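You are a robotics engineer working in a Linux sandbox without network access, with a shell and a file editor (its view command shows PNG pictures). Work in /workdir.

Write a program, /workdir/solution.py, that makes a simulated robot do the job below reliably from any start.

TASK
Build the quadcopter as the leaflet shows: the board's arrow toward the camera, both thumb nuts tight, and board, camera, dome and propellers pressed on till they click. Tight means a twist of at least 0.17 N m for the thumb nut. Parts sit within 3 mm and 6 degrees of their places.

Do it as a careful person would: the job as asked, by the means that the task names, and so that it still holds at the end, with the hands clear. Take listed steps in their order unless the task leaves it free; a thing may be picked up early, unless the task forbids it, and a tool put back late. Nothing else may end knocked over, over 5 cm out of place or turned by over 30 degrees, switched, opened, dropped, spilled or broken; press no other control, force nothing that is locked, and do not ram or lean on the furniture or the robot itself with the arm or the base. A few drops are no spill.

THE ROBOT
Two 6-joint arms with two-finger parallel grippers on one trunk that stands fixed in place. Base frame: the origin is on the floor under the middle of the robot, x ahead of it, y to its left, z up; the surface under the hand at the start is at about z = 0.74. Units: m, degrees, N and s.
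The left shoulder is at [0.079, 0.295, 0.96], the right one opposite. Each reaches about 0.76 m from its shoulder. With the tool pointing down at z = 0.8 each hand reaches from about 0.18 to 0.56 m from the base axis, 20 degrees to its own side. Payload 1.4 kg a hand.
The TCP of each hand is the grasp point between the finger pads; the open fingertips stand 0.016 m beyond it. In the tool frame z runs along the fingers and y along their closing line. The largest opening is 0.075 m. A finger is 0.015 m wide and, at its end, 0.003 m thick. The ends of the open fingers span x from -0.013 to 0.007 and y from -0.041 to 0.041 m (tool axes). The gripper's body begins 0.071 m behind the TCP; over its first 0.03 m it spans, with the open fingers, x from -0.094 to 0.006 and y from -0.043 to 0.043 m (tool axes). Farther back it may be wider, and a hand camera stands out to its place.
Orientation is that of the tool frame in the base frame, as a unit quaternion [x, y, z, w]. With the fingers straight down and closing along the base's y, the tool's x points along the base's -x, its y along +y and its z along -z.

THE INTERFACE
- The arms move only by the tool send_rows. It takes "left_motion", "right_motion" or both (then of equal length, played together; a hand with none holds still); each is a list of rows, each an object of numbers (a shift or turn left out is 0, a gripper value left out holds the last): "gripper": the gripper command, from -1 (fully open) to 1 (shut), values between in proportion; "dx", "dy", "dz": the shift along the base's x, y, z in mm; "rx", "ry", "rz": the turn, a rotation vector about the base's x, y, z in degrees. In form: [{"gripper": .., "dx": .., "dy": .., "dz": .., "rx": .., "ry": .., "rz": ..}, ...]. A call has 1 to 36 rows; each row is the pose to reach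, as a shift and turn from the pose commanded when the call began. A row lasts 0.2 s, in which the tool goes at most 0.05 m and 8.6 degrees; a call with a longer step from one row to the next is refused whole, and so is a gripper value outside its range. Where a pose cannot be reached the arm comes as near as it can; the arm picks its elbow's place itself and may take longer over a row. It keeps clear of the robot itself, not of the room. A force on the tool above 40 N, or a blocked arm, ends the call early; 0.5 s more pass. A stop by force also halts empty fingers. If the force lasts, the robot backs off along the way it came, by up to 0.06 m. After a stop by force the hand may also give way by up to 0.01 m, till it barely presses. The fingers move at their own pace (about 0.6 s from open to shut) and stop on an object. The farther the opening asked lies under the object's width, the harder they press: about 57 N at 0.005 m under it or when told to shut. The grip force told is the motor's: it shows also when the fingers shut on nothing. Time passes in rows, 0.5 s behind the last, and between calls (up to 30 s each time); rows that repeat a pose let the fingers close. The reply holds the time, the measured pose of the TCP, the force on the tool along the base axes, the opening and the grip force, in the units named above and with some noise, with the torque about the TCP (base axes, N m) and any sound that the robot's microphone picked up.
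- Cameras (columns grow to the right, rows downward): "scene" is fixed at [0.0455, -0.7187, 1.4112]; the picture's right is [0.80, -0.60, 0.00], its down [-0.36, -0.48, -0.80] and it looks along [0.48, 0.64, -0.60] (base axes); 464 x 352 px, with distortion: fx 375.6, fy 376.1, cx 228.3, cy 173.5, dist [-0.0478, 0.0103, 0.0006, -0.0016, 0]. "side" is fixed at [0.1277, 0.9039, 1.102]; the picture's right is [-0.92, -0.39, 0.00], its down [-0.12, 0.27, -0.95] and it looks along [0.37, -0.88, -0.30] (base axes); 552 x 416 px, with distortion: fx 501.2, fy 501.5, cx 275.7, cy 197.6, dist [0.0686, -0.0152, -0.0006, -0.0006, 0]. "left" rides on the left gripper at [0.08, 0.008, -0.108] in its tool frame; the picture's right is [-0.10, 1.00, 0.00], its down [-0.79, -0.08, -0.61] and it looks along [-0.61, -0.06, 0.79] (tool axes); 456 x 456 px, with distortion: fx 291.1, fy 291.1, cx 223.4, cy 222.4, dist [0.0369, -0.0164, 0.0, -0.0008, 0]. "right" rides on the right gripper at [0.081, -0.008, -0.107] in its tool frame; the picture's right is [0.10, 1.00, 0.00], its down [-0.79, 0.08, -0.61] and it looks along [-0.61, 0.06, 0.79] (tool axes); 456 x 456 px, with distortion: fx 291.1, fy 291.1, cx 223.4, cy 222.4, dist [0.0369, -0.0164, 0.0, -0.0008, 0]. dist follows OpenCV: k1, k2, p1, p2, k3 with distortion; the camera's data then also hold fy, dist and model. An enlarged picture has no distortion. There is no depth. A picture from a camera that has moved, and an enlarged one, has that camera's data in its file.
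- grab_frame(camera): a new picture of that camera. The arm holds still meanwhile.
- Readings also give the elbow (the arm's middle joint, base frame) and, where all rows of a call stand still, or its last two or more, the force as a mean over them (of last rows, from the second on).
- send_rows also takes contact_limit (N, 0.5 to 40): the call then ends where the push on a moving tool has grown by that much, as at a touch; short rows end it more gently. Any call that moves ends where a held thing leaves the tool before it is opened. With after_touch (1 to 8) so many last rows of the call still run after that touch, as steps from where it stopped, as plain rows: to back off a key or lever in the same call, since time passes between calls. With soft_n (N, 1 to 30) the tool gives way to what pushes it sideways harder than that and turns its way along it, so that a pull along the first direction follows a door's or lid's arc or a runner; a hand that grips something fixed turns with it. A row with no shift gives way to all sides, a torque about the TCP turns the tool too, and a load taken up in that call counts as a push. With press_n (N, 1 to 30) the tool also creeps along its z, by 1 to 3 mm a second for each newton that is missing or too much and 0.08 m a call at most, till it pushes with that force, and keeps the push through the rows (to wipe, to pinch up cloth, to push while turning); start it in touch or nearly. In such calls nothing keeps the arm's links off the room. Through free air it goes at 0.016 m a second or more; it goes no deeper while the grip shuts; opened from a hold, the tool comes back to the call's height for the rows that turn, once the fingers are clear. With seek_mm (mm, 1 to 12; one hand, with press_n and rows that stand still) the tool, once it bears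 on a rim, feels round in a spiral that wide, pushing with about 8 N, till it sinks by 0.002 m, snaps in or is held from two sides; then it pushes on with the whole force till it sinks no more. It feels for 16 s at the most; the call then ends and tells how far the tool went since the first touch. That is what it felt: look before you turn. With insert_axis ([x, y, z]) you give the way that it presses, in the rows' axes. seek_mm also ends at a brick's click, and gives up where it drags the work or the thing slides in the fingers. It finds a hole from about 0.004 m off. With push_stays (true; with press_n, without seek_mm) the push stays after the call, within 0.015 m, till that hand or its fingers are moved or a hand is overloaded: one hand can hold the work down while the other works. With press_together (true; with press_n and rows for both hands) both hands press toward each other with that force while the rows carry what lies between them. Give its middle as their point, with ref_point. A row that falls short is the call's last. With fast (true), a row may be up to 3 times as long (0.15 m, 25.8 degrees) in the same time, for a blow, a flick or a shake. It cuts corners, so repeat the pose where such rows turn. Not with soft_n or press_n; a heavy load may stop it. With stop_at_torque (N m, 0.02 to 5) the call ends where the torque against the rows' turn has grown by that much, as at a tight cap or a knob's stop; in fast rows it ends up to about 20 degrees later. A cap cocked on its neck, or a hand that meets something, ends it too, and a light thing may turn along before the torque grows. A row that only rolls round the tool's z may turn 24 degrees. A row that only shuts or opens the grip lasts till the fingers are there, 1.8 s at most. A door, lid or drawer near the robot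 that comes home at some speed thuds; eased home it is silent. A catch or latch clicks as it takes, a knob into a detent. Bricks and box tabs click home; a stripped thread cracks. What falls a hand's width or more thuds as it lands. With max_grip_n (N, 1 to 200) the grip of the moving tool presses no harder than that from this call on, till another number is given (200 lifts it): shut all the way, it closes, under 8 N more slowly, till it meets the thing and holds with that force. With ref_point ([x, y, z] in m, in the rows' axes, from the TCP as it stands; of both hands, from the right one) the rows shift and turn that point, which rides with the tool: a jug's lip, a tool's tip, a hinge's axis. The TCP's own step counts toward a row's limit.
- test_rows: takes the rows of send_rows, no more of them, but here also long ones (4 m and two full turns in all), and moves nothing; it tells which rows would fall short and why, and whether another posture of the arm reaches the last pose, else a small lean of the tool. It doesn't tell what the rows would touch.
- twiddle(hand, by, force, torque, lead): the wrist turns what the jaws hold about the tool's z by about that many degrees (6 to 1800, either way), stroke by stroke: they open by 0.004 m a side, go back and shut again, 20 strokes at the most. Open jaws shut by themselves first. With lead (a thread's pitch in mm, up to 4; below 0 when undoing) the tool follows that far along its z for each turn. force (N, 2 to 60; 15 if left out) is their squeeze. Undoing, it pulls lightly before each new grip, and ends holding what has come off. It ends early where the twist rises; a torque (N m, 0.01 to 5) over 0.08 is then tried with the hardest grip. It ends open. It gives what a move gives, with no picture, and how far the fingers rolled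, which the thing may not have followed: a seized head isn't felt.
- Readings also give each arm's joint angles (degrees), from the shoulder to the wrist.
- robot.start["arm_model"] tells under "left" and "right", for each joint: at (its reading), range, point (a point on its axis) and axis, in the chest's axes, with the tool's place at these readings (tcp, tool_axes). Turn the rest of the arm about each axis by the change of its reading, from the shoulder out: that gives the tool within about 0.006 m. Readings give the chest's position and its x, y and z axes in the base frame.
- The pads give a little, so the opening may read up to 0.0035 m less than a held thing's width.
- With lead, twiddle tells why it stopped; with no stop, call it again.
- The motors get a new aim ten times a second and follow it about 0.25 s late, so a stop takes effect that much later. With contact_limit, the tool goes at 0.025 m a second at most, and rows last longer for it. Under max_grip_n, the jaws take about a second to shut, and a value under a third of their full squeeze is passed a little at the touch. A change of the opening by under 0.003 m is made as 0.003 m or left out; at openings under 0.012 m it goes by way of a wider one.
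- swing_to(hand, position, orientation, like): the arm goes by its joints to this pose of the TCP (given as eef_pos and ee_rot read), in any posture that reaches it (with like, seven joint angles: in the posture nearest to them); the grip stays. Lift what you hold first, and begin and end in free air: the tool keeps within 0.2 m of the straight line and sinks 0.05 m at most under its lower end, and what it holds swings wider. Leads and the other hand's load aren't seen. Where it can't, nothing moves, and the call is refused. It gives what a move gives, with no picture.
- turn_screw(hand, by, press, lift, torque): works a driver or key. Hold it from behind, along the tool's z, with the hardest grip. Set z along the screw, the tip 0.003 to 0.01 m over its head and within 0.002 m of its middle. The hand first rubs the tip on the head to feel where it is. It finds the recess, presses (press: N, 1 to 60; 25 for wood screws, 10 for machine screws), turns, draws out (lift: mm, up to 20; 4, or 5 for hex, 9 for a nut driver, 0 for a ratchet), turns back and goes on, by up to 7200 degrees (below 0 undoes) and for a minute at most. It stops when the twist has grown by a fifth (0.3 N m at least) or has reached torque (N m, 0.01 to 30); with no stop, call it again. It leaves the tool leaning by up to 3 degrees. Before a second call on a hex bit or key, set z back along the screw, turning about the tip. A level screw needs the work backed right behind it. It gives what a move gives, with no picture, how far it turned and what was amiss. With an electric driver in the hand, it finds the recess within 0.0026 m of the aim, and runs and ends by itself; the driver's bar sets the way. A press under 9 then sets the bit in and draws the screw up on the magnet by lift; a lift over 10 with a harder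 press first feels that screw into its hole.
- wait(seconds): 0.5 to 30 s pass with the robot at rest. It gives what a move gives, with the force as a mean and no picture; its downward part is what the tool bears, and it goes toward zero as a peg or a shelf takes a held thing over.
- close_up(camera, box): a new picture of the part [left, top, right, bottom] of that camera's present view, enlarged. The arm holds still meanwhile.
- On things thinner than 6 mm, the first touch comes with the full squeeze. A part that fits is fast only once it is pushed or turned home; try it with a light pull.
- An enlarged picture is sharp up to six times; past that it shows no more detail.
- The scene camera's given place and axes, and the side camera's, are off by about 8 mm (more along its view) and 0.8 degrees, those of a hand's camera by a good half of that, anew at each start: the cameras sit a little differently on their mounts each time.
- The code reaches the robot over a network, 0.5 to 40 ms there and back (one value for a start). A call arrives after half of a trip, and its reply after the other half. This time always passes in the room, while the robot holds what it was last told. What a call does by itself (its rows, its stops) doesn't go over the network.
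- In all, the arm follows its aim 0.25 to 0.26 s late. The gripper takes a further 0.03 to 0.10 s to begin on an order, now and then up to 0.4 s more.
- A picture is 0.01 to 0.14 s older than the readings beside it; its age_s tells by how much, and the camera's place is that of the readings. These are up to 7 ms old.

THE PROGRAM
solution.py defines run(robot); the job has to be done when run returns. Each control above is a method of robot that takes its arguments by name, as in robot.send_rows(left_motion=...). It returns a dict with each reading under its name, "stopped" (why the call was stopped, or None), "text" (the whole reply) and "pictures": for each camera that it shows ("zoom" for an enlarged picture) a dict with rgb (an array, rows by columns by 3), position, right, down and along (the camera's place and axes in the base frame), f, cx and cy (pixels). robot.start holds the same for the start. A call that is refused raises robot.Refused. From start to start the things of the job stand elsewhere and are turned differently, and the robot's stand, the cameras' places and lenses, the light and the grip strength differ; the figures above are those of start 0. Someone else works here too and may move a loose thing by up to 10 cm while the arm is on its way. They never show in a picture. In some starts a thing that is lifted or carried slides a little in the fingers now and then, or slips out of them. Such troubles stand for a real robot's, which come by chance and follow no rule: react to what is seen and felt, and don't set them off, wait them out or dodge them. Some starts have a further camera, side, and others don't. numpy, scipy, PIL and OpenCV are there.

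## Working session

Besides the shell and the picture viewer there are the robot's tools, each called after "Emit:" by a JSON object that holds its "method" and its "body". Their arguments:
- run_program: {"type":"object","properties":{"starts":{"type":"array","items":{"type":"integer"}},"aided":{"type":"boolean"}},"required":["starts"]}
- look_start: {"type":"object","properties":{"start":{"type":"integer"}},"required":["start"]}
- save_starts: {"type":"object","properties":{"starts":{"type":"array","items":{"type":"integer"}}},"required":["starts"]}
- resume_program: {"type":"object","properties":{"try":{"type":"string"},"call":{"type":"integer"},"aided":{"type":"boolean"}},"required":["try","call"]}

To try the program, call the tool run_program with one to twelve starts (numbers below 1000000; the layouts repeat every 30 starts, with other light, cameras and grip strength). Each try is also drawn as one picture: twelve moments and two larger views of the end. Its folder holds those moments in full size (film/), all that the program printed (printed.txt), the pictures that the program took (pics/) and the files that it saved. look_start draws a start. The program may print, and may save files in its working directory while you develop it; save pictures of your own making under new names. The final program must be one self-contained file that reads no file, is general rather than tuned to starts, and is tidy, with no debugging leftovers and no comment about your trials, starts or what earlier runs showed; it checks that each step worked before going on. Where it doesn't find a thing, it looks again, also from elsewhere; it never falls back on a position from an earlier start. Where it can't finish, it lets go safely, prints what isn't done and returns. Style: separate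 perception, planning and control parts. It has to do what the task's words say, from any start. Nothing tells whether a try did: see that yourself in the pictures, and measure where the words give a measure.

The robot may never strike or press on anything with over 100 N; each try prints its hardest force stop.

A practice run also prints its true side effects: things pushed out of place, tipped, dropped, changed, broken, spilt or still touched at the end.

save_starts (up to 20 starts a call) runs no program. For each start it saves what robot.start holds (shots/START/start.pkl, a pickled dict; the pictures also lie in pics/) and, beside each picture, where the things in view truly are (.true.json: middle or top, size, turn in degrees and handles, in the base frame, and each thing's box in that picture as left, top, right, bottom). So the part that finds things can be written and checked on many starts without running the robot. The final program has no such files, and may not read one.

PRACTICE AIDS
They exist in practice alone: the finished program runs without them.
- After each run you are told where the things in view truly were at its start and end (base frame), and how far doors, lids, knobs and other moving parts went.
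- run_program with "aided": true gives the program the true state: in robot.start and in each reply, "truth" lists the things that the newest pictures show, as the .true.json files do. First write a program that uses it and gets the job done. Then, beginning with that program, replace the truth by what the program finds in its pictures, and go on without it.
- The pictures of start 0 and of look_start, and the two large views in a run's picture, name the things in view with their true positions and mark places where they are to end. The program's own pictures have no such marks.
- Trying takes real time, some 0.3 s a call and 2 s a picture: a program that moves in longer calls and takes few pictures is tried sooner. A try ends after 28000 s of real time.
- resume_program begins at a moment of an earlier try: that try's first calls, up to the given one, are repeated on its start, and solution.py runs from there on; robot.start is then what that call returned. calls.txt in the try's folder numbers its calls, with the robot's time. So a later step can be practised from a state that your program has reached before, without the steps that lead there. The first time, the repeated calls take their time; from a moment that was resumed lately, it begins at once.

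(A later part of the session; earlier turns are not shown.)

Emit:
{"method": "run_program", "body": {"starts": [269,270,271,272,273,274,275,276,277,278,279,280]}}

```text
start 269: the program ran to its end; ended at 1265 s after 1285 calls; force stops 0; side effects: none; picture: runs/068_start269/film.png
truly, at the start (base frame, m): quadcopter hub middle [0.574, 0.066, 0.773], turned 98.0 degrees; motor arm middle [0.332, -0.266, 0.765], turned -107.0 degrees; rotor guard middle [0.585, -0.192, 0.754], turned -90.0 degrees; motor arm middle [0.328, 0.371, 0.765], turned -101.0 degrees; rotor guard middle [0.578, 0.253, 0.754], turned 90.0 degrees; motor arm middle [0.477, 0.292, 0.765], turned 91.0 degrees; rotor guard middle [0.699, 0.386, 0.754], turned -91.0 degrees; motor arm middle [0.471, -0.258, 0.765], turned -89.0 degrees; rotor guard middle [0.617, -0.325, 0.754], turned 28.0 degrees; top plate middle [0.523, -0.075, 0.748], turned 5.0 degrees; flight battery middle [0.34, 0.182, 0.755], turned -5.0 degrees; kit propeller middle [0.391, -0.002, 0.748], turned -126.0 degrees; kit propeller middle [0.474, 0.16, 0.748], turned -91.0 degrees; kit propeller middle [0.566, 0.434, 0.748], turned 10.0 degrees; kit propeller middle [0.475, -0.354, 0.748], turned -175.0 degrees; control board middle [0.401, 0.275, 0.745], turned 133.0 degrees
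truly, at the end (base frame, m): quadcopter hub middle [0.366, -0.003, 0.773], turned -94.0 degrees; motor arm middle [0.302, -0.058, 0.766], turned -139.0 degrees; rotor guard middle [0.45, -0.101, 0.778], turned -50.0 degrees; motor arm middle [0.311, 0.062, 0.766], turned 130.0 degrees; rotor guard middle [0.464, 0.082, 0.778], turned 41.0 degrees; motor arm middle [0.431, 0.053, 0.766], turned 40.0 degrees; rotor guard middle [0.268, -0.087, 0.778], turned -139.0 degrees; motor arm middle [0.421, -0.067, 0.766], turned -49.0 degrees; rotor guard middle [0.282, 0.095, 0.778], turned 131.0 degrees; top plate middle [0.367, -0.003, 0.772], turned 85.0 degrees; flight battery middle [0.366, -0.003, 0.783], turned 85.0 degrees; kit propeller middle [0.277, -0.079, 0.791], turned -140.0 degrees; kit propeller middle [0.29, 0.087, 0.791], turned -49.0 degrees; kit propeller middle [0.456, 0.074, 0.791], turned 39.0 degrees; kit propeller middle [0.443, -0.092, 0.791], turned 131.0 degrees; control board middle [0.366, -0.003, 0.756], turned -95.0 degrees

start 270: the program ran to its end; ended at 1259 s after 1288 calls; force stops 0; side effects: none; picture: runs/068_start270/film.png
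truly, at the start (base frame, m): quadcopter hub middle [0.515, 0.034, 0.773], turned 179.0 degrees; motor arm middle [0.477, -0.193, 0.765], turned -165.0 degrees; rotor guard middle [0.454, -0.354, 0.754], turned 132.0 degrees; motor arm middle [0.459, 0.146, 0.765], turned -178.0 degrees; rotor guard middle [0.621, 0.267, 0.754], turned 89.0 degrees; motor arm middle [0.481, 0.264, 0.765], turned 92.0 degrees; rotor guard middle [0.596, 0.393, 0.754], turned -78.0 degrees; motor arm middle [0.634, -0.167, 0.765], turned -113.0 degrees; rotor guard middle [0.678, -0.345, 0.754], turned -70.0 degrees; top plate middle [0.49, -0.1, 0.748], turned 0.0 degrees; flight battery middle [0.294, 0.305, 0.755], turned 24.0 degrees; kit propeller middle [0.295, -0.302, 0.748], turned -96.0 degrees; kit propeller middle [0.364, 0.382, 0.748], turned 175.0 degrees; kit propeller middle [0.442, 0.426, 0.748], turned 1.0 degrees; kit propeller middle [0.374, 0.022, 0.748], turned 3.0 degrees; control board middle [0.372, 0.31, 0.745], turned 150.0 degrees
truly, at the end (base frame, m): quadcopter hub middle [0.371, -0.005, 0.773], turned -94.0 degrees; motor arm middle [0.307, -0.06, 0.766], turned -139.0 degrees; rotor guard middle [0.457, -0.102, 0.778], turned -48.0 degrees; motor arm middle [0.316, 0.06, 0.766], turned 131.0 degrees; rotor guard middle [0.47, 0.08, 0.778], turned 41.0 degrees; motor arm middle [0.436, 0.051, 0.766], turned 41.0 degrees; rotor guard middle [0.273, -0.089, 0.778], turned -139.0 degrees; motor arm middle [0.427, -0.069, 0.766], turned -49.0 degrees; rotor guard middle [0.287, 0.094, 0.778], turned 130.0 degrees; top plate middle [0.372, -0.004, 0.772], turned -94.0 degrees; flight battery middle [0.372, -0.004, 0.783], turned 86.0 degrees; kit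 propeller middle [0.282, -0.081, 0.791], turned -140.0 degrees; kit propeller middle [0.294, 0.085, 0.791], turned 131.0 degrees; kit propeller middle [0.461, 0.073, 0.791], turned -140.0 degrees; kit propeller middle [0.449, -0.093, 0.791], turned 132.0 degrees; control board middle [0.371, -0.005, 0.756], turned -94.0 degrees
Setback: the blue prop is not where it was.

start 271: the program ran to its end; ended at 1297 s after 1301 calls; force stops 0; side effects: none; picture: runs/068_start271/film.png
truly, at the start (base frame, m): quadcopter hub middle [0.455, -0.007, 0.773], turned -76.0 degrees; motor arm middle [0.413, -0.27, 0.765], turned -89.0 degrees; rotor guard middle [0.568, -0.235, 0.754], turned -81.0 degrees; motor arm middle [0.277, 0.347, 0.765], turned -48.0 degrees; rotor guard middle [0.522, 0.197, 0.754], turned 154.0 degrees; motor arm middle [0.399, 0.174, 0.765], turned 110.0 degrees; rotor guard middle [0.576, 0.336, 0.754], turned 97.0 degrees; motor arm middle [0.343, -0.421, 0.765], turned 6.0 degrees; rotor guard middle [0.597, -0.371, 0.754], turned -84.0 degrees; top plate middle [0.44, -0.15, 0.748], turned 0.0 degrees; flight battery middle [0.605, -0.102, 0.755], turned -87.0 degrees; kit propeller middle [0.312, -0.329, 0.748], turned -23.0 degrees; kit propeller middle [0.399, 0.308, 0.748], turned 9.0 degrees; kit propeller middle [0.416, 0.381, 0.748], turned 6.0 degrees; kit propeller middle [0.311, -0.216, 0.748], turned 124.0 degrees; control board middle [0.314, 0.063, 0.745], turned 84.0 degrees
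truly, at the end (base frame, m): quadcopter hub middle [0.395, -0.003, 0.773], turned -93.0 degrees; motor arm middle [0.331, -0.059, 0.766], turned -138.0 degrees; rotor guard middle [0.48, -0.099, 0.778], turned -48.0 degrees; motor arm middle [0.337, 0.06, 0.766], turned 133.0 degrees; rotor guard middle [0.307, 0.093, 0.778], turned 133.0 degrees; motor arm middle [0.457, 0.055, 0.766], turned 43.0 degrees; rotor guard middle [0.49, 0.085, 0.778], turned 43.0 degrees; motor arm middle [0.451, -0.066, 0.766], turned -48.0 degrees; rotor guard middle [0.298, -0.089, 0.778], turned -139.0 degrees; top plate middle [0.394, -0.003, 0.772], turned -93.0 degrees; flight battery middle [0.394, -0.003, 0.783], turned -93.0 degrees; kit propeller middle [0.307, -0.081, 0.791], turned 40.0 degrees; kit propeller middle [0.315, 0.084, 0.791], turned -46.0 degrees; kit propeller middle [0.481, 0.077, 0.791], turned 42.0 degrees; kit propeller middle [0.473, -0.09, 0.791], turned 132.0 degrees; control board middle [0.395, -0.003, 0.756], turned -93.0 degrees
Not straight: the motor of a white arm stands 2.9 mm aside.

start 272: the program ran to its end; ended at 1264 s after 1244 calls; force stops 0; side effects: none; picture: runs/068_start272/film.png
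truly, at the start (base frame, m): quadcopter hub middle [0.361, 0.173, 0.773], turned -72.0 degrees; motor arm middle [0.359, -0.213, 0.765], turned 0.0 degrees; rotor guard middle [0.585, -0.192, 0.754], turned -90.0 degrees; motor arm middle [0.357, 0.314, 0.765], turned 17.0 degrees; rotor guard middle [0.605, 0.209, 0.754], turned 61.0 degrees; motor arm middle [0.52, 0.059, 0.765], turned 134.0 degrees; rotor guard middle [0.596, 0.359, 0.754], turned 101.0 degrees; motor arm middle [0.323, -0.337, 0.765], turned -21.0 degrees; rotor guard middle [0.718, -0.258, 0.754], turned -157.0 degrees; top plate middle [0.499, -0.079, 0.748], turned -21.0 degrees; flight battery middle [0.642, -0.072, 0.755], turned -178.0 degrees; kit propeller middle [0.459, -0.339, 0.748], turned 20.0 degrees; kit propeller middle [0.414, 0.38, 0.748], turned 4.0 degrees; kit propeller middle [0.439, 0.431, 0.748], turned 0.0 degrees; kit propeller middle [0.55, -0.318, 0.748], turned 82.0 degrees; control board middle [0.304, 0.427, 0.745], turned -86.0 degrees
truly, at the end (base frame, m): quadcopter hub middle [0.365, 0.039, 0.773], turned -92.0 degrees; motor arm middle [0.303, -0.019, 0.766], turned -136.0 degrees; rotor guard middle [0.454, -0.055, 0.778], turned -46.0 degrees; motor arm middle [0.307, 0.101, 0.765], turned 133.0 degrees; rotor guard middle [0.46, 0.127, 0.778], turned 42.0 degrees; motor arm middle [0.427, 0.097, 0.766], turned 42.0 degrees; rotor guard middle [0.271, -0.05, 0.778], turned -136.0 degrees; motor arm middle [0.423, -0.023, 0.766], turned -46.0 degrees; rotor guard middle [0.276, 0.133, 0.778], turned 134.0 degrees; top plate middle [0.364, 0.039, 0.772], turned -92.0 degrees; flight battery middle [0.363, 0.038, 0.783], turned 88.0 degrees; kit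 propeller middle [0.279, -0.042, 0.791], turned 43.0 degrees; kit propeller middle [0.284, 0.125, 0.791], turned -46.0 degrees; kit propeller middle [0.451, 0.119, 0.791], turned 42.0 degrees; kit propeller middle [0.446, -0.046, 0.791], turned -45.0 degrees; thumb nut middle [0.366, 0.091, 0.778], turned -69.0 degrees
Setback: something is in the way of the right hand.

start 273: the program ran to its end; ended at 1282 s after 1339 calls; force stops 0; side effects: none; picture: runs/068_start273/film.png
truly, at the start (base frame, m): quadcopter hub middle [0.482, 0.038, 0.773], turned -95.0 degrees; motor arm middle [0.373, -0.203, 0.765], turned 152.0 degrees; rotor guard middle [0.66, -0.21, 0.754], turned -93.0 degrees; motor arm middle [0.401, 0.292, 0.765], turned 92.0 degrees; rotor guard middle [0.579, 0.253, 0.754], turned 64.0 degrees; motor arm middle [0.47, 0.287, 0.765], turned 90.0 degrees; rotor guard middle [0.617, 0.398, 0.754], turned 84.0 degrees; motor arm middle [0.476, -0.225, 0.765], turned -78.0 degrees; rotor guard middle [0.62, -0.355, 0.754], turned 42.0 degrees; top plate middle [0.49, -0.1, 0.748], turned 0.0 degrees; flight battery middle [0.444, 0.192, 0.755], turned -78.0 degrees; kit propeller middle [0.341, -0.346, 0.748], turned -38.0 degrees; kit propeller middle [0.446, 0.414, 0.748], turned 17.0 degrees; kit propeller middle [0.336, 0.266, 0.748], turned 83.0 degrees; kit propeller middle [0.474, -0.367, 0.748], turned 8.0 degrees; control board middle [0.364, 0.012, 0.745], turned 148.0 degrees
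truly, at the end (base frame, m): quadcopter hub middle [0.37, -0.006, 0.773], turned -98.0 degrees; motor arm middle [0.302, -0.057, 0.766], turned -143.0 degrees; rotor guard middle [0.449, -0.109, 0.778], turned -52.0 degrees; motor arm middle [0.319, 0.062, 0.766], turned 128.0 degrees; rotor guard middle [0.473, 0.073, 0.778], turned 39.0 degrees; motor arm middle [0.438, 0.045, 0.766], turned 38.0 degrees; rotor guard middle [0.291, 0.097, 0.778], turned 129.0 degrees; motor arm middle [0.422, -0.073, 0.766], turned -53.0 degrees; rotor guard middle [0.267, -0.084, 0.778], turned -143.0 degrees; top plate middle [0.37, -0.006, 0.772], turned -98.0 degrees; flight battery middle [0.369, -0.006, 0.783], turned -98.0 degrees; kit propeller middle [0.276, -0.077, 0.791], turned -144.0 degrees; kit propeller middle [0.299, 0.087, 0.791], turned -51.0 degrees; kit propeller middle [0.464, 0.065, 0.791], turned 37.0 degrees; kit propeller middle [0.441, -0.099, 0.791], turned -53.0 degrees; control board middle [0.37, -0.006, 0.756], turned -97.0 degrees

start 274: the program ran to its end; ended at 1226 s after 1238 calls; force stops 0; side effects: none; picture: runs/068_start274/film.png
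truly, at the start (base frame, m): quadcopter hub middle [0.484, 0.092, 0.773], turned -91.0 degrees; motor arm middle [0.356, -0.155, 0.765], turned -66.0 degrees; rotor guard middle [0.626, -0.115, 0.754], turned -83.0 degrees; motor arm middle [0.366, 0.394, 0.765], turned 95.0 degrees; rotor guard middle [0.616, 0.289, 0.754], turned 7.0 degrees; motor arm middle [0.485, 0.35, 0.765], turned 91.0 degrees; rotor guard middle [0.589, 0.429, 0.754], turned 87.0 degrees; motor arm middle [0.461, -0.165, 0.765], turned -89.0 degrees; rotor guard middle [0.683, -0.257, 0.754], turned -97.0 degrees; top plate middle [0.49, -0.05, 0.748], turned 0.0 degrees; flight battery middle [0.498, 0.224, 0.755], turned 27.0 degrees; kit propeller middle [0.333, -0.282, 0.748], turned 122.0 degrees; kit propeller middle [0.365, 0.258, 0.748], turned -89.0 degrees; kit propeller middle [0.465, 0.474, 0.748], turned -6.0 degrees; kit propeller middle [0.529, -0.234, 0.748], turned 116.0 degrees; control board middle [0.424, 0.252, 0.745], turned -78.0 degrees
truly, at the end (base frame, m): quadcopter hub middle [0.369, 0.0, 0.773], turned -91.0 degrees; motor arm middle [0.309, -0.059, 0.766], turned -136.0 degrees; rotor guard middle [0.277, -0.09, 0.778], turned -136.0 degrees; motor arm middle [0.31, 0.061, 0.766], turned 134.0 degrees; rotor guard middle [0.463, 0.09, 0.778], turned 44.0 degrees; motor arm middle [0.431, 0.059, 0.766], turned 44.0 degrees; rotor guard middle [0.279, 0.094, 0.778], turned 134.0 degrees; motor arm middle [0.429, -0.06, 0.766], turned -46.0 degrees; rotor guard middle [0.461, -0.092, 0.778], turned -45.0 degrees; top plate middle [0.37, 0.0, 0.772], turned -91.0 degrees; flight battery middle [0.369, 0.0, 0.783], turned 90.0 degrees; kit propeller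 middle [0.285, -0.082, 0.791], turned 43.0 degrees; kit propeller middle [0.287, 0.085, 0.791], turned -46.0 degrees; kit propeller middle [0.454, 0.082, 0.791], turned 43.0 degrees; kit propeller middle [0.452, -0.083, 0.791], turned -45.0 degrees; control board middle [0.369, 0.0, 0.756], turned -91.0 degrees
Setback: the white dome is not where it was.

start 275: the program ran to its end; ended at 1218 s after 1264 calls; force stops 0; side effects: none; picture: runs/068_start275/film.png
truly, at the start (base frame, m): quadcopter hub middle [0.45, -0.015, 0.773], turned -90.0 degrees; motor arm middle [0.314, -0.292, 0.765], turned -125.0 degrees; rotor guard middle [0.539, -0.169, 0.754], turned -147.0 degrees; motor arm middle [0.293, 0.315, 0.765], turned -8.0 degrees; rotor guard middle [0.59, 0.215, 0.754], turned 85.0 degrees; motor arm middle [0.375, 0.138, 0.765], turned -61.0 degrees; rotor guard middle [0.546, 0.347, 0.754], turned 77.0 degrees; motor arm middle [0.418, -0.284, 0.765], turned -97.0 degrees; rotor guard middle [0.576, -0.386, 0.754], turned -92.0 degrees; top plate middle [0.295, 0.001, 0.748], turned 9.0 degrees; flight battery middle [0.577, 0.084, 0.755], turned -49.0 degrees; kit propeller middle [0.534, -0.288, 0.748], turned 10.0 degrees; kit propeller middle [0.423, 0.352, 0.748], turned -73.0 degrees; kit propeller middle [0.302, 0.379, 0.748], turned -169.0 degrees; kit propeller middle [0.308, -0.163, 0.748], turned 179.0 degrees; control board middle [0.255, 0.216, 0.745], turned 9.0 degrees
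truly, at the end (base frame, m): quadcopter hub middle [0.363, 0.026, 0.773], turned -94.0 degrees; motor arm middle [0.299, -0.03, 0.766], turned -139.0 degrees; rotor guard middle [0.449, -0.071, 0.778], turned -48.0 degrees; motor arm middle [0.307, 0.09, 0.766], turned 131.0 degrees; rotor guard middle [0.278, 0.123, 0.778], turned 131.0 degrees; motor arm middle [0.427, 0.081, 0.766], turned 40.0 degrees; rotor guard middle [0.461, 0.109, 0.778], turned 40.0 degrees; motor arm middle [0.419, -0.038, 0.766], turned -49.0 degrees; rotor guard middle [0.265, -0.059, 0.778], turned -139.0 degrees; top plate middle [0.363, 0.026, 0.772], turned -94.0 degrees; flight battery middle [0.363, 0.025, 0.783], turned -94.0 degrees; kit propeller middle [0.274, -0.052, 0.791], turned 39.0 degrees; kit propeller middle [0.286, 0.115, 0.791], turned -48.0 degrees; kit propeller middle [0.452, 0.102, 0.791], turned -140.0 degrees; kit propeller middle [0.441, -0.063, 0.791], turned 133.0 degrees; control board middle [0.363, 0.026, 0.756], turned -95.0 degrees

start 276: the program ran to its end; ended at 1384 s after 1442 calls; force stops 0; side effects: none; picture: runs/068_start276/film.png
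truly, at the start (base frame, m): quadcopter hub middle [0.477, -0.106, 0.773], turned -90.0 degrees; motor arm middle [0.32, -0.23, 0.765], turned -109.0 degrees; rotor guard middle [0.629, -0.321, 0.754], turned 166.0 degrees; motor arm middle [0.32, 0.235, 0.765], turned 3.0 degrees; rotor guard middle [0.632, 0.088, 0.754], turned 96.0 degrees; motor arm middle [0.429, 0.138, 0.765], turned 93.0 degrees; rotor guard middle [0.651, 0.241, 0.754], turned -4.0 degrees; motor arm middle [0.485, -0.363, 0.765], turned -89.0 degrees; rotor guard middle [0.732, -0.5, 0.754], turned 149.0 degrees; top plate middle [0.479, -0.238, 0.748], turned -2.0 degrees; flight battery middle [0.468, 0.023, 0.755], turned -110.0 degrees; kit propeller middle [0.359, -0.459, 0.748], turned 14.0 degrees; kit propeller middle [0.34, 0.093, 0.748], turned 136.0 degrees; kit propeller middle [0.488, 0.265, 0.748], turned 16.0 degrees; kit propeller middle [0.326, -0.346, 0.748], turned -30.0 degrees; control board middle [0.662, -0.114, 0.745], turned 158.0 degrees
truly, at the end (base frame, m): quadcopter hub middle [0.363, -0.039, 0.773], turned -93.0 degrees; motor arm middle [0.3, -0.095, 0.766], turned -138.0 degrees; rotor guard middle [0.45, -0.134, 0.778], turned -47.0 degrees; motor arm middle [0.306, 0.025, 0.766], turned 132.0 degrees; rotor guard middle [0.461, 0.047, 0.778], turned 40.0 degrees; motor arm middle [0.426, 0.018, 0.766], turned 41.0 degrees; rotor guard middle [0.276, 0.058, 0.778], turned 131.0 degrees; motor arm middle [0.42, -0.101, 0.766], turned -48.0 degrees; rotor guard middle [0.266, -0.125, 0.778], turned -138.0 degrees; top plate middle [0.364, -0.038, 0.772], turned -93.0 degrees; flight battery middle [0.363, -0.038, 0.783], turned -93.0 degrees;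 kit propeller middle [0.275, -0.117, 0.791], turned 41.0 degrees; kit propeller middle [0.284, 0.049, 0.791], turned 133.0 degrees; kit propeller middle [0.451, 0.039, 0.791], turned -139.0 degrees; kit propeller middle [0.442, -0.126, 0.791], turned -47.0 degrees; control board middle [0.363, -0.039, 0.756], turned -94.0 degrees

start 277: the program ran to its end; ended at 1464 s after 1493 calls; force stops 0; side effects: none; picture: runs/068_start277/film.png
truly, at the start (base frame, m): quadcopter hub middle [0.516, 0.001, 0.773], turned -3.0 degrees; motor arm middle [0.344, -0.304, 0.765], turned 28.0 degrees; rotor guard middle [0.584, -0.249, 0.754], turned -88.0 degrees; motor arm middle [0.4, 0.151, 0.765], turned 104.0 degrees; rotor guard middle [0.618, 0.225, 0.754], turned 93.0 degrees; motor arm middle [0.479, 0.231, 0.765], turned 94.0 degrees; rotor guard middle [0.599, 0.338, 0.754], turned 89.0 degrees; motor arm middle [0.468, -0.265, 0.765], turned -85.0 degrees; rotor guard middle [0.542, -0.411, 0.754], turned 69.0 degrees; top plate middle [0.501, -0.148, 0.748], turned 0.0 degrees; flight battery middle [0.665, 0.088, 0.755], turned -172.0 degrees; kit propeller middle [0.355, -0.39, 0.748], turned 160.0 degrees; kit propeller middle [0.365, 0.301, 0.748], turned -156.0 degrees; kit propeller middle [0.468, 0.357, 0.748], turned -3.0 degrees; kit propeller middle [0.769, -0.384, 0.748], turned -99.0 degrees; control board middle [0.372, 0.055, 0.745], turned 71.0 degrees
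truly, at the end (base frame, m): quadcopter hub middle [0.383, -0.045, 0.773], turned -94.0 degrees; motor arm middle [0.319, -0.101, 0.766], turned -139.0 degrees; rotor guard middle [0.469, -0.142, 0.778], turned -48.0 degrees; motor arm middle [0.327, 0.019, 0.766], turned 131.0 degrees; rotor guard middle [0.297, 0.053, 0.778], turned 131.0 degrees; motor arm middle [0.448, 0.011, 0.766], turned 40.0 degrees; rotor guard middle [0.482, 0.039, 0.778], turned 40.0 degrees; motor arm middle [0.439, -0.109, 0.766], turned -49.0 degrees; rotor guard middle [0.285, -0.131, 0.778], turned -140.0 degrees; top plate middle [0.384, -0.045, 0.772], turned -94.0 degrees; flight battery middle [0.383, -0.044, 0.783], turned -94.0 degrees; kit propeller middle [0.295, -0.123, 0.791], turned -140.0 degrees; kit propeller middle [0.305, 0.044, 0.791], turned 132.0 degrees; kit propeller middle [0.472, 0.032, 0.791], turned -141.0 degrees; kit propeller middle [0.46, -0.133, 0.791], turned 132.0 degrees; control board middle [0.383, -0.045, 0.756], turned -94.0 degrees
Setback: the white dome did not come along.

start 278: the program ran to its end; ended at 1347 s after 1424 calls; force stops 0; side effects: none; picture: runs/068_start278/film.png
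truly, at the start (base frame, m): quadcopter hub middle [0.49, 0.254, 0.773], turned -99.0 degrees; motor arm middle [0.293, 0.083, 0.765], turned 84.0 degrees; rotor guard middle [0.585, 0.008, 0.754], turned -90.0 degrees; motor arm middle [0.336, 0.21, 0.765], turned -173.0 degrees; rotor guard middle [0.555, 0.47, 0.754], turned 96.0 degrees; motor arm middle [0.416, 0.542, 0.765], turned -102.0 degrees; rotor guard middle [0.57, 0.591, 0.754], turned 85.0 degrees; motor arm middle [0.443, -0.041, 0.765], turned 76.0 degrees; rotor guard middle [0.604, -0.121, 0.754], turned 5.0 degrees; top plate middle [0.457, 0.098, 0.748], turned 2.0 degrees; flight battery middle [0.612, 0.202, 0.755], turned -2.0 degrees; kit propeller middle [0.327, -0.101, 0.748], turned 177.0 degrees; kit propeller middle [0.338, 0.411, 0.748], turned -24.0 degrees; kit propeller middle [0.388, 0.634, 0.748], turned -6.0 degrees; kit propeller middle [0.484, -0.147, 0.748], turned 27.0 degrees; control board middle [0.424, 0.399, 0.745], turned -6.0 degrees
truly, at the end (base frame, m): quadcopter hub middle [0.372, 0.021, 0.773], turned -91.0 degrees; motor arm middle [0.312, 0.082, 0.766], turned 134.0 degrees; rotor guard middle [0.465, 0.111, 0.778], turned 44.0 degrees; motor arm middle [0.311, -0.038, 0.766], turned -136.0 degrees; rotor guard middle [0.281, 0.113, 0.778], turned 135.0 degrees; motor arm middle [0.431, -0.039, 0.766], turned -46.0 degrees; rotor guard middle [0.463, -0.071, 0.778], turned -45.0 degrees; motor arm middle [0.433, 0.08, 0.766], turned 44.0 degrees; rotor guard middle [0.279, -0.07, 0.778], turned -136.0 degrees; top plate middle [0.372, 0.021, 0.772], turned 89.0 degrees; flight battery middle [0.372, 0.021, 0.783], turned 89.0 degrees; kit propeller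 middle [0.456, 0.103, 0.791], turned -137.0 degrees; kit propeller middle [0.289, 0.105, 0.791], turned -45.0 degrees; kit propeller middle [0.288, -0.061, 0.791], turned 43.0 degrees; kit propeller middle [0.454, -0.062, 0.791], turned 136.0 degrees; control board middle [0.372, 0.021, 0.756], turned -91.0 degrees

start 279: the program ran to its end; ended at 1248 s after 1325 calls; force stops 1, the hardest at 40 N; side effects: none; picture: runs/068_start279/film.png
truly, at the start (base frame, m): quadcopter hub middle [0.497, 0.059, 0.773], turned -106.0 degrees; motor arm middle [0.33, -0.231, 0.765], turned 43.0 degrees; rotor guard middle [0.668, -0.179, 0.754], turned -71.0 degrees; motor arm middle [0.407, 0.241, 0.765], turned 82.0 degrees; rotor guard middle [0.599, 0.27, 0.754], turned 76.0 degrees; motor arm middle [0.484, 0.22, 0.765], turned 93.0 degrees; rotor guard middle [0.578, 0.392, 0.754], turned 90.0 degrees; motor arm middle [0.48, -0.25, 0.765], turned -100.0 degrees; rotor guard middle [0.72, -0.324, 0.754], turned 166.0 degrees; top plate middle [0.511, -0.093, 0.748], turned -6.0 degrees; flight battery middle [0.34, 0.098, 0.755], turned -56.0 degrees; kit propeller middle [0.379, -0.365, 0.748], turned 178.0 degrees; kit propeller middle [0.302, 0.265, 0.748], turned 172.0 degrees; kit propeller middle [0.339, 0.429, 0.748], turned 1.0 degrees; kit propeller middle [0.418, -0.278, 0.748], turned 92.0 degrees; control board middle [0.299, 0.347, 0.745], turned 104.0 degrees
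truly, at the end (base frame, m): quadcopter hub middle [0.374, 0.039, 0.773], turned -92.0 degrees; motor arm middle [0.312, -0.018, 0.766], turned -137.0 degrees; rotor guard middle [0.461, -0.056, 0.778], turned -48.0 degrees; motor arm middle [0.316, 0.102, 0.766], turned 133.0 degrees; rotor guard middle [0.285, 0.134, 0.778], turned 134.0 degrees; motor arm middle [0.437, 0.098, 0.766], turned 44.0 degrees; rotor guard middle [0.469, 0.128, 0.778], turned 43.0 degrees; motor arm middle [0.431, -0.023, 0.766], turned -48.0 degrees; rotor guard middle [0.279, -0.049, 0.778], turned -137.0 degrees; top plate middle [0.375, 0.04, 0.772], turned -92.0 degrees; flight battery middle [0.374, 0.04, 0.783], turned -92.0 degrees; kit propeller middle [0.288, -0.041, 0.791], turned -138.0 degrees; kit propeller middle [0.294, 0.126, 0.791], turned 134.0 degrees; kit propeller middle [0.46, 0.12, 0.791], turned -138.0 degrees; kit propeller middle [0.453, -0.048, 0.791], turned 133.0 degrees; control board middle [0.374, 0.039, 0.756], turned -92.0 degrees
Setback: the teal battery is not where it was.
Setback: the left hand was stopped on its way.
Setback: no way is found to go on with the orange prop.
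Setback: something is in the way of the left hand.
Setback: something is in the way of the left hand.
Setback: the left hand was stopped.

start 280: the program ran to its end; ended at 1362 s after 1459 calls; force stops 0; side effects: none; picture: runs/068_start280/film.png
truly, at the start (base frame, m): quadcopter hub middle [0.45, -0.015, 0.773], turned -90.0 degrees; motor arm middle [0.388, -0.265, 0.765], turned -90.0 degrees; rotor guard middle [0.513, -0.261, 0.754], turned -94.0 degrees; motor arm middle [0.286, 0.252, 0.765], turned -28.0 degrees; rotor guard middle [0.576, 0.17, 0.754], turned 110.0 degrees; motor arm middle [0.425, 0.237, 0.765], turned 90.0 degrees; rotor guard middle [0.572, 0.343, 0.754], turned -92.0 degrees; motor arm middle [0.414, -0.388, 0.765], turned 1.0 degrees; rotor guard middle [0.572, -0.381, 0.754], turned -87.0 degrees; top plate middle [0.455, -0.15, 0.748], turned 1.0 degrees; flight battery middle [0.614, 0.028, 0.755], turned -80.0 degrees; kit propeller middle [0.594, -0.118, 0.748], turned 74.0 degrees; kit propeller middle [0.27, 0.023, 0.748], turned -177.0 degrees; kit propeller middle [0.393, 0.33, 0.748], turned 10.0 degrees; kit propeller middle [0.272, -0.275, 0.748], turned -118.0 degrees; control board middle [0.284, -0.183, 0.745], turned 144.0 degrees
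truly, at the end (base frame, m): quadcopter hub middle [0.362, 0.003, 0.773], turned -94.0 degrees; motor arm middle [0.298, -0.052, 0.766], turned -139.0 degrees; rotor guard middle [0.447, -0.094, 0.778], turned -49.0 degrees; motor arm middle [0.307, 0.068, 0.766], turned 131.0 degrees; rotor guard middle [0.277, 0.101, 0.778], turned 131.0 degrees; motor arm middle [0.427, 0.059, 0.766], turned 40.0 degrees; rotor guard middle [0.462, 0.087, 0.778], turned 40.0 degrees; motor arm middle [0.418, -0.061, 0.766], turned -49.0 degrees; rotor guard middle [0.264, -0.081, 0.778], turned -139.0 degrees; top plate middle [0.363, 0.003, 0.772], turned -94.0 degrees; flight battery middle [0.362, 0.003, 0.783], turned -94.0 degrees; kit propeller middle [0.273, -0.073, 0.791], turned 40.0 degrees; kit propeller middle [0.285, 0.092, 0.791], turned 132.0 degrees; kit propeller middle [0.452, 0.08, 0.791], turned 39.0 degrees; kit propeller middle [0.439, -0.085, 0.791], turned 132.0 degrees; control board middle [0.362, 0.003, 0.756], turned -94.0 degrees
Setback: the teal battery does not go in.
```

```bash
cd /workdir; cat dev/end62.py; cat dev/ends.py; cat dev/nuts.py; python3 dev/ends.py 068
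```

```text
import numpy as np
D={
240:([365,-2,-87],[[308,-64],[302,55],[422,61],[428,-58]],[[462,-88],[452,95],[277,-97],[269,85]],[[286,-89],[278,77],[444,86],[452,-80]]),
241:([354,-3,-95],[[290,-58],[299,62],[419,52],[410,-68]],[[439,-102],[270,96],[453,81],[255,-87]],[[265,-79],[278,86],[444,73],[431,-93]]),
242:([368,37,-91],[[307,-21],[310,99],[431,95],[427,-24]],[[459,-56],[464,125],[275,-53],[280,132]],[[284,-44],[288,123],[455,117],[450,-48]]),
243:([373,-3,-95],[[308,-58],[317,61],[437,53],[428,-68]],[[456,-102],[471,82],[288,95],[274,-87]],[[283,-79],[296,86],[462,74],[449,-93]]),
244:([375,4,-95],[[311,-51],[321,69],[440,59],[431,-60]],[[277,-80],[474,88],[293,104],[460,-94]],[[286,-72],[300,95],[465,80],[452,-85]]),
245:([357,25,-82],[[306,-43],[289,76],[409,94],[425,-25]],[[462,-51],[254,102],[436,129],[279,-79]],[[287,-69],[263,96],[428,120],[452,-44]]),
246:([368,2,-91],[[307,-57],[309,63],[429,61],[428,-58]],[[275,-87],[460,-90],[462,92],[278,96]],[[284,-79],[287,87],[453,84],[451,-81]]),
248:([375,17,-91],[[316,78],[314,-42],[435,-44],[437,76]],[[282,-73],[286,110],[466,-76],[469,106]],[[461,98],[294,102],[291,-65],[458,-68]]),
249:([367,23,-95],[[302,-32],[312,88],[432,77],[421,-42]],[[450,-76],[267,-60],[466,105],[284,122]],[[276,-53],[291,113],[457,98],[442,-67]]),
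250:([352,-21,-92],[[290,-79],[293,40],[414,37],[410,-83]],[[257,-110],[263,73],[446,67],[441,-115]],[[266,-102],[271,64],[438,59],[433,-107]]),
251:([349,18,-91],[[288,-41],[291,79],[411,77],[408,-44]],[[438,-76],[257,-73],[443,108],[260,111]],[[265,-64],[268,103],[435,100],[430,-67]]),
252:([368,-33,-89],[[310,-95],[307,25],[427,28],[430,-92]],[[462,-123],[275,56],[458,61],[279,-128]],[[449,52],[283,48],[287,-119],[453,-115]])}
u=lambda a:np.array([np.cos(np.radians(a)),np.sin(np.radians(a))])
for s,(h,A,G,P) in D.items():
    out=[]
    for k in (45,135,225,315):
        y=h[2]+k; n=np.array([-u(y)[1],u(y)[0]]); near=lambda L:min(L,key=lambda p:np.hypot(*(np.array(p[:2])-h[:2]-100*u(y))))
        a,g,p=near(A),near(G),near(P); t=lambda q:(np.array(q[:2])-h[:2])@n
        out.append(f'a{t(a):+.1f} p{t(p):+.1f} g{t(g):+.1f}')
    print(s,' | '.join(out))
"""ends.py RUN: a sheet of the last plain hand-camera picture of each try"""
import cv2,glob,sys,os,numpy as np
d=sorted(glob.glob(f'/workdir/runs/{sys.argv[1]}_*')); ims=[]
for x in d:
    fs=sorted((f for f in glob.glob(x+'/pics/*.png') if f.endswith(('left.png','right.png'))),key=lambda f:int(os.path.basename(f).split('_')[0]))
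    im=cv2.imread(fs[-1])[:400].copy(); cv2.putText(im,x[-3:],(4,20),0,.7,(0,0,255),2); ims.append(im)
while len(ims)%4: ims.append(0*ims[0])
cv2.imwrite('/workdir/v/ends.png',np.vstack([np.hstack(ims[k:k+4]) for k in range(0,len(ims),4)]))
import sys,glob,re
for d in sorted(glob.glob(f'/workdir/runs/{sys.argv[1]}_*')):
    L=[l.split() for l in open(d+'/log.txt') if re.search(r' (TURN|BEAR|misfit purple) ',l)]; out=[]; cur=None
    for w in L:
        if w[2]=='BEAR': cur=dict(t=[],h=[]); out.append(cur)
        elif cur is not None and w[2]=='TURN': cur['t'].append((float(w[4]),float(w[5])))
        elif cur is not None: cur['h'].append(' '.join(w[7:]).strip('[] ').split()[2])
    print(d[-3:],' | '.join(f"base {c['t'][-1][0]:.2f} last {[x[1] for x in c['t'][-5:]]} z {c['h'][-2:]}" for c in out if c['t'] and max(x[1] for x in c['t'])>.19))
```

View /workdir/v/ends.png

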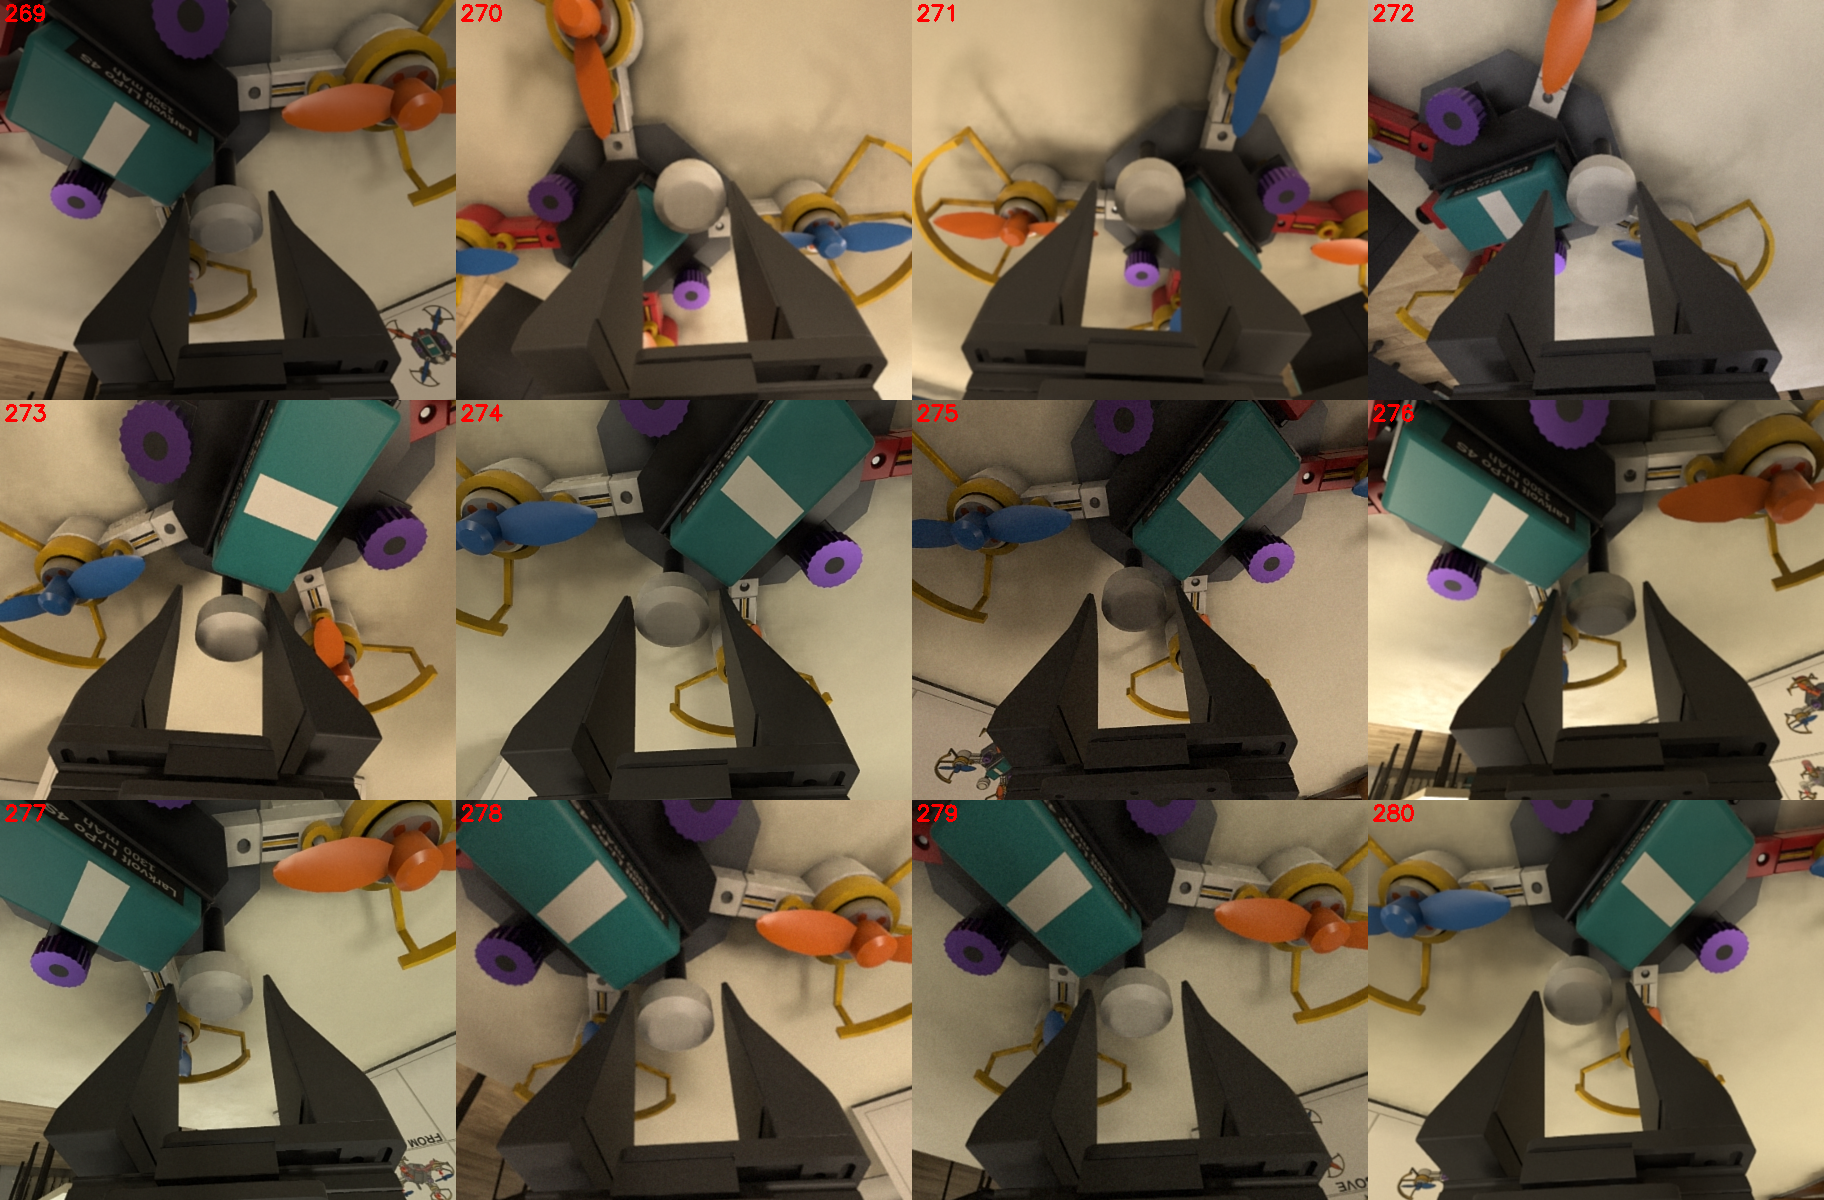

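```bash
cd /workdir; cat > /tmp/end68.py <<'EOF'
import numpy as np
D={
269:([366,-3,-94],[[302,-58],[311,62],[431,53],[421,-67]],[[450,-101],[464,82],[268,-87],[282,95]],[[277,-79],[290,87],[456,74],[443,-92]]),
270:([371,-5,-94],[[307,-60],[316,60],[436,51],[427,-69]],[[457,-102],[470,80],[273,-89],[287,94]],[[282,-81],[294,85],[461,73],[449,-93]]),
271:([395,-3,-93],[[331,-59],[337,60],[457,55],[451,-66]],[[480,-99],[307,93],[490,85],[298,-89]],[[307,-81],[315,84],[481,77],[473,-90]]),
272:([365,39,-92],[[303,-19],[307,101],[427,97],[423,-23]],[[454,-55],[460,127],[271,-50],[276,133]],[[279,-42],[284,125],[451,119],[446,-46]]),
273:([370,-6,-98],[[302,-57],[319,62],[438,45],[422,-73]],[[449,-109],[473,73],[291,97],[267,-84]],[[276,-77],[299,87],[464,65],[441,-99]]),
274:([369,0,-91],[[309,-59],[310,61],[431,59],[429,-60]],[[277,-90],[463,90],[279,94],[461,-92]],[[285,-82],[287,85],[454,82],[452,-83]]),
275:([363,26,-94],[[299,-30],[307,90],[427,81],[419,-38]],[[449,-71],[278,123],[461,109],[265,-59]],[[274,-52],[286,115],[452,102],[441,-63]]),
276:([363,-39,-93],[[300,-95],[306,25],[426,18],[420,-101]],[[450,-134],[461,47],[276,58],[266,-125]],[[275,-117],[284,49],[451,39],[442,-126]]),
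277:([383,-45,-94],[[319,-101],[327,19],[448,11],[439,-109]],[[469,-142],[297,53],[482,39],[285,-131]],[[295,-123],[305,44],[472,32],[460,-133]]),
278:([372,21,-91],[[312,82],[311,-38],[431,-39],[433,80]],[[465,111],[281,113],[463,-71],[279,-70]],[[456,103],[289,105],[288,-61],[454,-62]]),
279:([374,39,-92],[[312,-18],[316,102],[437,98],[431,-23]],[[461,-56],[285,134],[469,128],[279,-49]],[[288,-41],[294,126],[460,120],[453,-48]]),
280:([362,3,-94],[[298,-52],[307,68],[427,59],[418,-61]],[[447,-94],[277,101],[462,87],[264,-81]],[[273,-73],[285,92],[452,80],[439,-85]])}
u=lambda a:np.array([np.cos(np.radians(a)),np.sin(np.radians(a))])
for s,(h,A,G,P) in D.items():
    out=[]
    for k in (45,135,225,315):
        y=h[2]+k; n=np.array([-u(y)[1],u(y)[0]]); near=lambda L:min(L,key=lambda p:np.hypot(*(np.array(p[:2])-h[:2]-100*u(y))))
        a,g,p=near(A),near(G),near(P); t=lambda q:(np.array(q[:2])-h[:2])@n
        out.append(f'a{t(a):+.1f} p{t(p):+.1f} g{t(g):+.1f}')
    print(s,' | '.join(out))
EOF
python3 /tmp/end68.py; cat runs/068_start279/printed.txt; head -5 runs/068_start279/calls.txt; grep -n -i "stop" runs/068_start279/calls.txt | head -20
```

```text
269 a-0.5 p-0.3 g-0.9 | a-0.4 p-0.9 g-0.1 | a-1.1 p-1.7 g-0.9 | a-0.5 p-1.0 g-0.9
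270 a+0.3 p+1.1 g+1.3 | a-0.4 p-0.2 g-0.8 | a-1.1 p-0.9 g-1.6 | a-0.5 p-1.0 g-0.9
271 a-0.5 p-0.2 g-1.1 | a+1.6 p+1.9 g+1.8 | a+0.9 p+1.2 g+1.2 | a-1.2 p-0.9 g-1.0
272 a+0.1 p+1.3 g+1.0 | a+0.1 p-0.1 g-0.4 | a+0.1 p+0.6 g+1.0 | a+0.1 p+0.6 g+1.0
273 a+1.2 p+0.7 g+1.1 | a-0.2 p+0.1 g+1.1 | a-0.2 p+0.7 g+1.1 | a-0.2 p+0.1 g+0.3
274 a+1.5 p+2.0 g+2.3 | a-0.6 p-0.1 g-0.6 | a+0.1 p-0.1 g-0.6 | a+0.8 p+0.6 g+0.8
275 a+0.3 p+0.5 g+1.3 | a-0.5 p-1.0 g-1.7 | a+0.3 p-0.3 g+0.5 | a+0.3 p+0.5 g-0.1
276 a+0.9 p+0.5 g+1.1 | a+0.2 p-0.9 g-1.7 | a-0.5 p-0.2 g-0.3 | a-0.5 p-0.9 g-1.0
277 a+0.3 p+0.4 g+1.3 | a-0.4 p-0.3 g-1.6 | a+0.3 p+0.5 g+0.6 | a+0.3 p+1.1 g+0.6
278 a+0.8 p+1.3 g+1.6 | a+0.1 p+0.6 g+0.1 | a+0.8 p+1.4 g+1.6 | a+0.1 p+0.6 g+0.9
279 a-0.6 p-1.6 g-1.2 | a+0.2 p+0.6 g+0.3 | a-0.5 p-0.8 g+0.3 | a-0.6 p-0.1 g-0.4
280 a+0.3 p+0.4 g+0.5 | a-0.4 p-0.9 g-2.2 | a-1.1 p-0.3 g-0.1 | a-0.5 p-1.0 g-0.9
Setback: the teal battery is not where it was.
Setback: the left hand was stopped on its way.
Setback: no way is found to go on with the orange prop.
Setback: something is in the way of the left hand.
Setback: something is in the way of the left hand.
Setback: the left hand was stopped.
1 0.8 s swing_to
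2 3.1 s send_rows
3 3.8 s swing_to
4 5.3 s send_rows
5 6.4 s wait
```

```bash
cd /workdir; awk '{print $NF}' runs/068_start279/calls.txt | sort | uniq -c; grep -v "send_rows$\|grab_frame$\|close_up$\|wait$" runs/068_start279/calls.txt | head -40; ls runs/068_start279 | head; cat dev/sheet.py
```

```text
    326 close_up
    170 grab_frame
    749 send_rows
     12 swing_to
     68 wait
1 0.8 s swing_to
3 3.8 s swing_to
186 166.1 s swing_to
189 171.1 s swing_to
220 203.4 s swing_to
254 238.2 s swing_to
1089 1050.0 s swing_to
1120 1077.9 s swing_to
1158 1116.0 s swing_to
1190 1142.9 s swing_to
1227 1171.6 s swing_to
1324 1244.2 s swing_to
calls.txt
film
film.png
pics
printed.txt
solution.py
import sys,glob,os,cv2,numpy as np
# sheet.py RUN a b [step] [kind] [size]
run,a,b=sys.argv[1],int(sys.argv[2]),int(sys.argv[3]); step=int(sys.argv[4]) if len(sys.argv)>4 else 1
kind=sys.argv[5] if len(sys.argv)>5 else ''; S=int(sys.argv[6]) if len(sys.argv)>6 else 256
d=glob.glob(f'/workdir/runs/{run}')[0]
L=[l.split() for l in open(d+'/calls.txt')]
cs=[(int(l[0]),l[1]) for l in L if l[-1] in('grab_frame','close_up')]
fs=sorted((f for f in glob.glob(d+'/pics/*.png') if not os.path.basename(f).startswith('000')),key=lambda f:int(os.path.basename(f).split('_')[0]))
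print(len(cs),len(fs))
sel=[(c,f) for c,f in zip(cs,fs) if a<=c[0]<=b and (kind in ('','all') or any(k in f for k in kind.split(',')))][::step]
n=max(1,1536//S); sel=sel[:n*n]
im=np.zeros((S*((len(sel)+n-1)//n),S*n,3),np.uint8)
for k,(c,f) in enumerate(sel):
    p=cv2.resize(cv2.imread(f),(S,S),interpolation=cv2.INTER_AREA)[::-1,::-1].copy()
    cv2.putText(p,f"{c[0]} {c[1]} {os.path.basename(f).split('_')[1][0]}",(3,14),0,.45,(0,255,255))
    im[k//n*S:k//n*S+S,k%n*S:k%n*S+S]=p
cv2.imwrite('/workdir/v/sheet.png',im)
```

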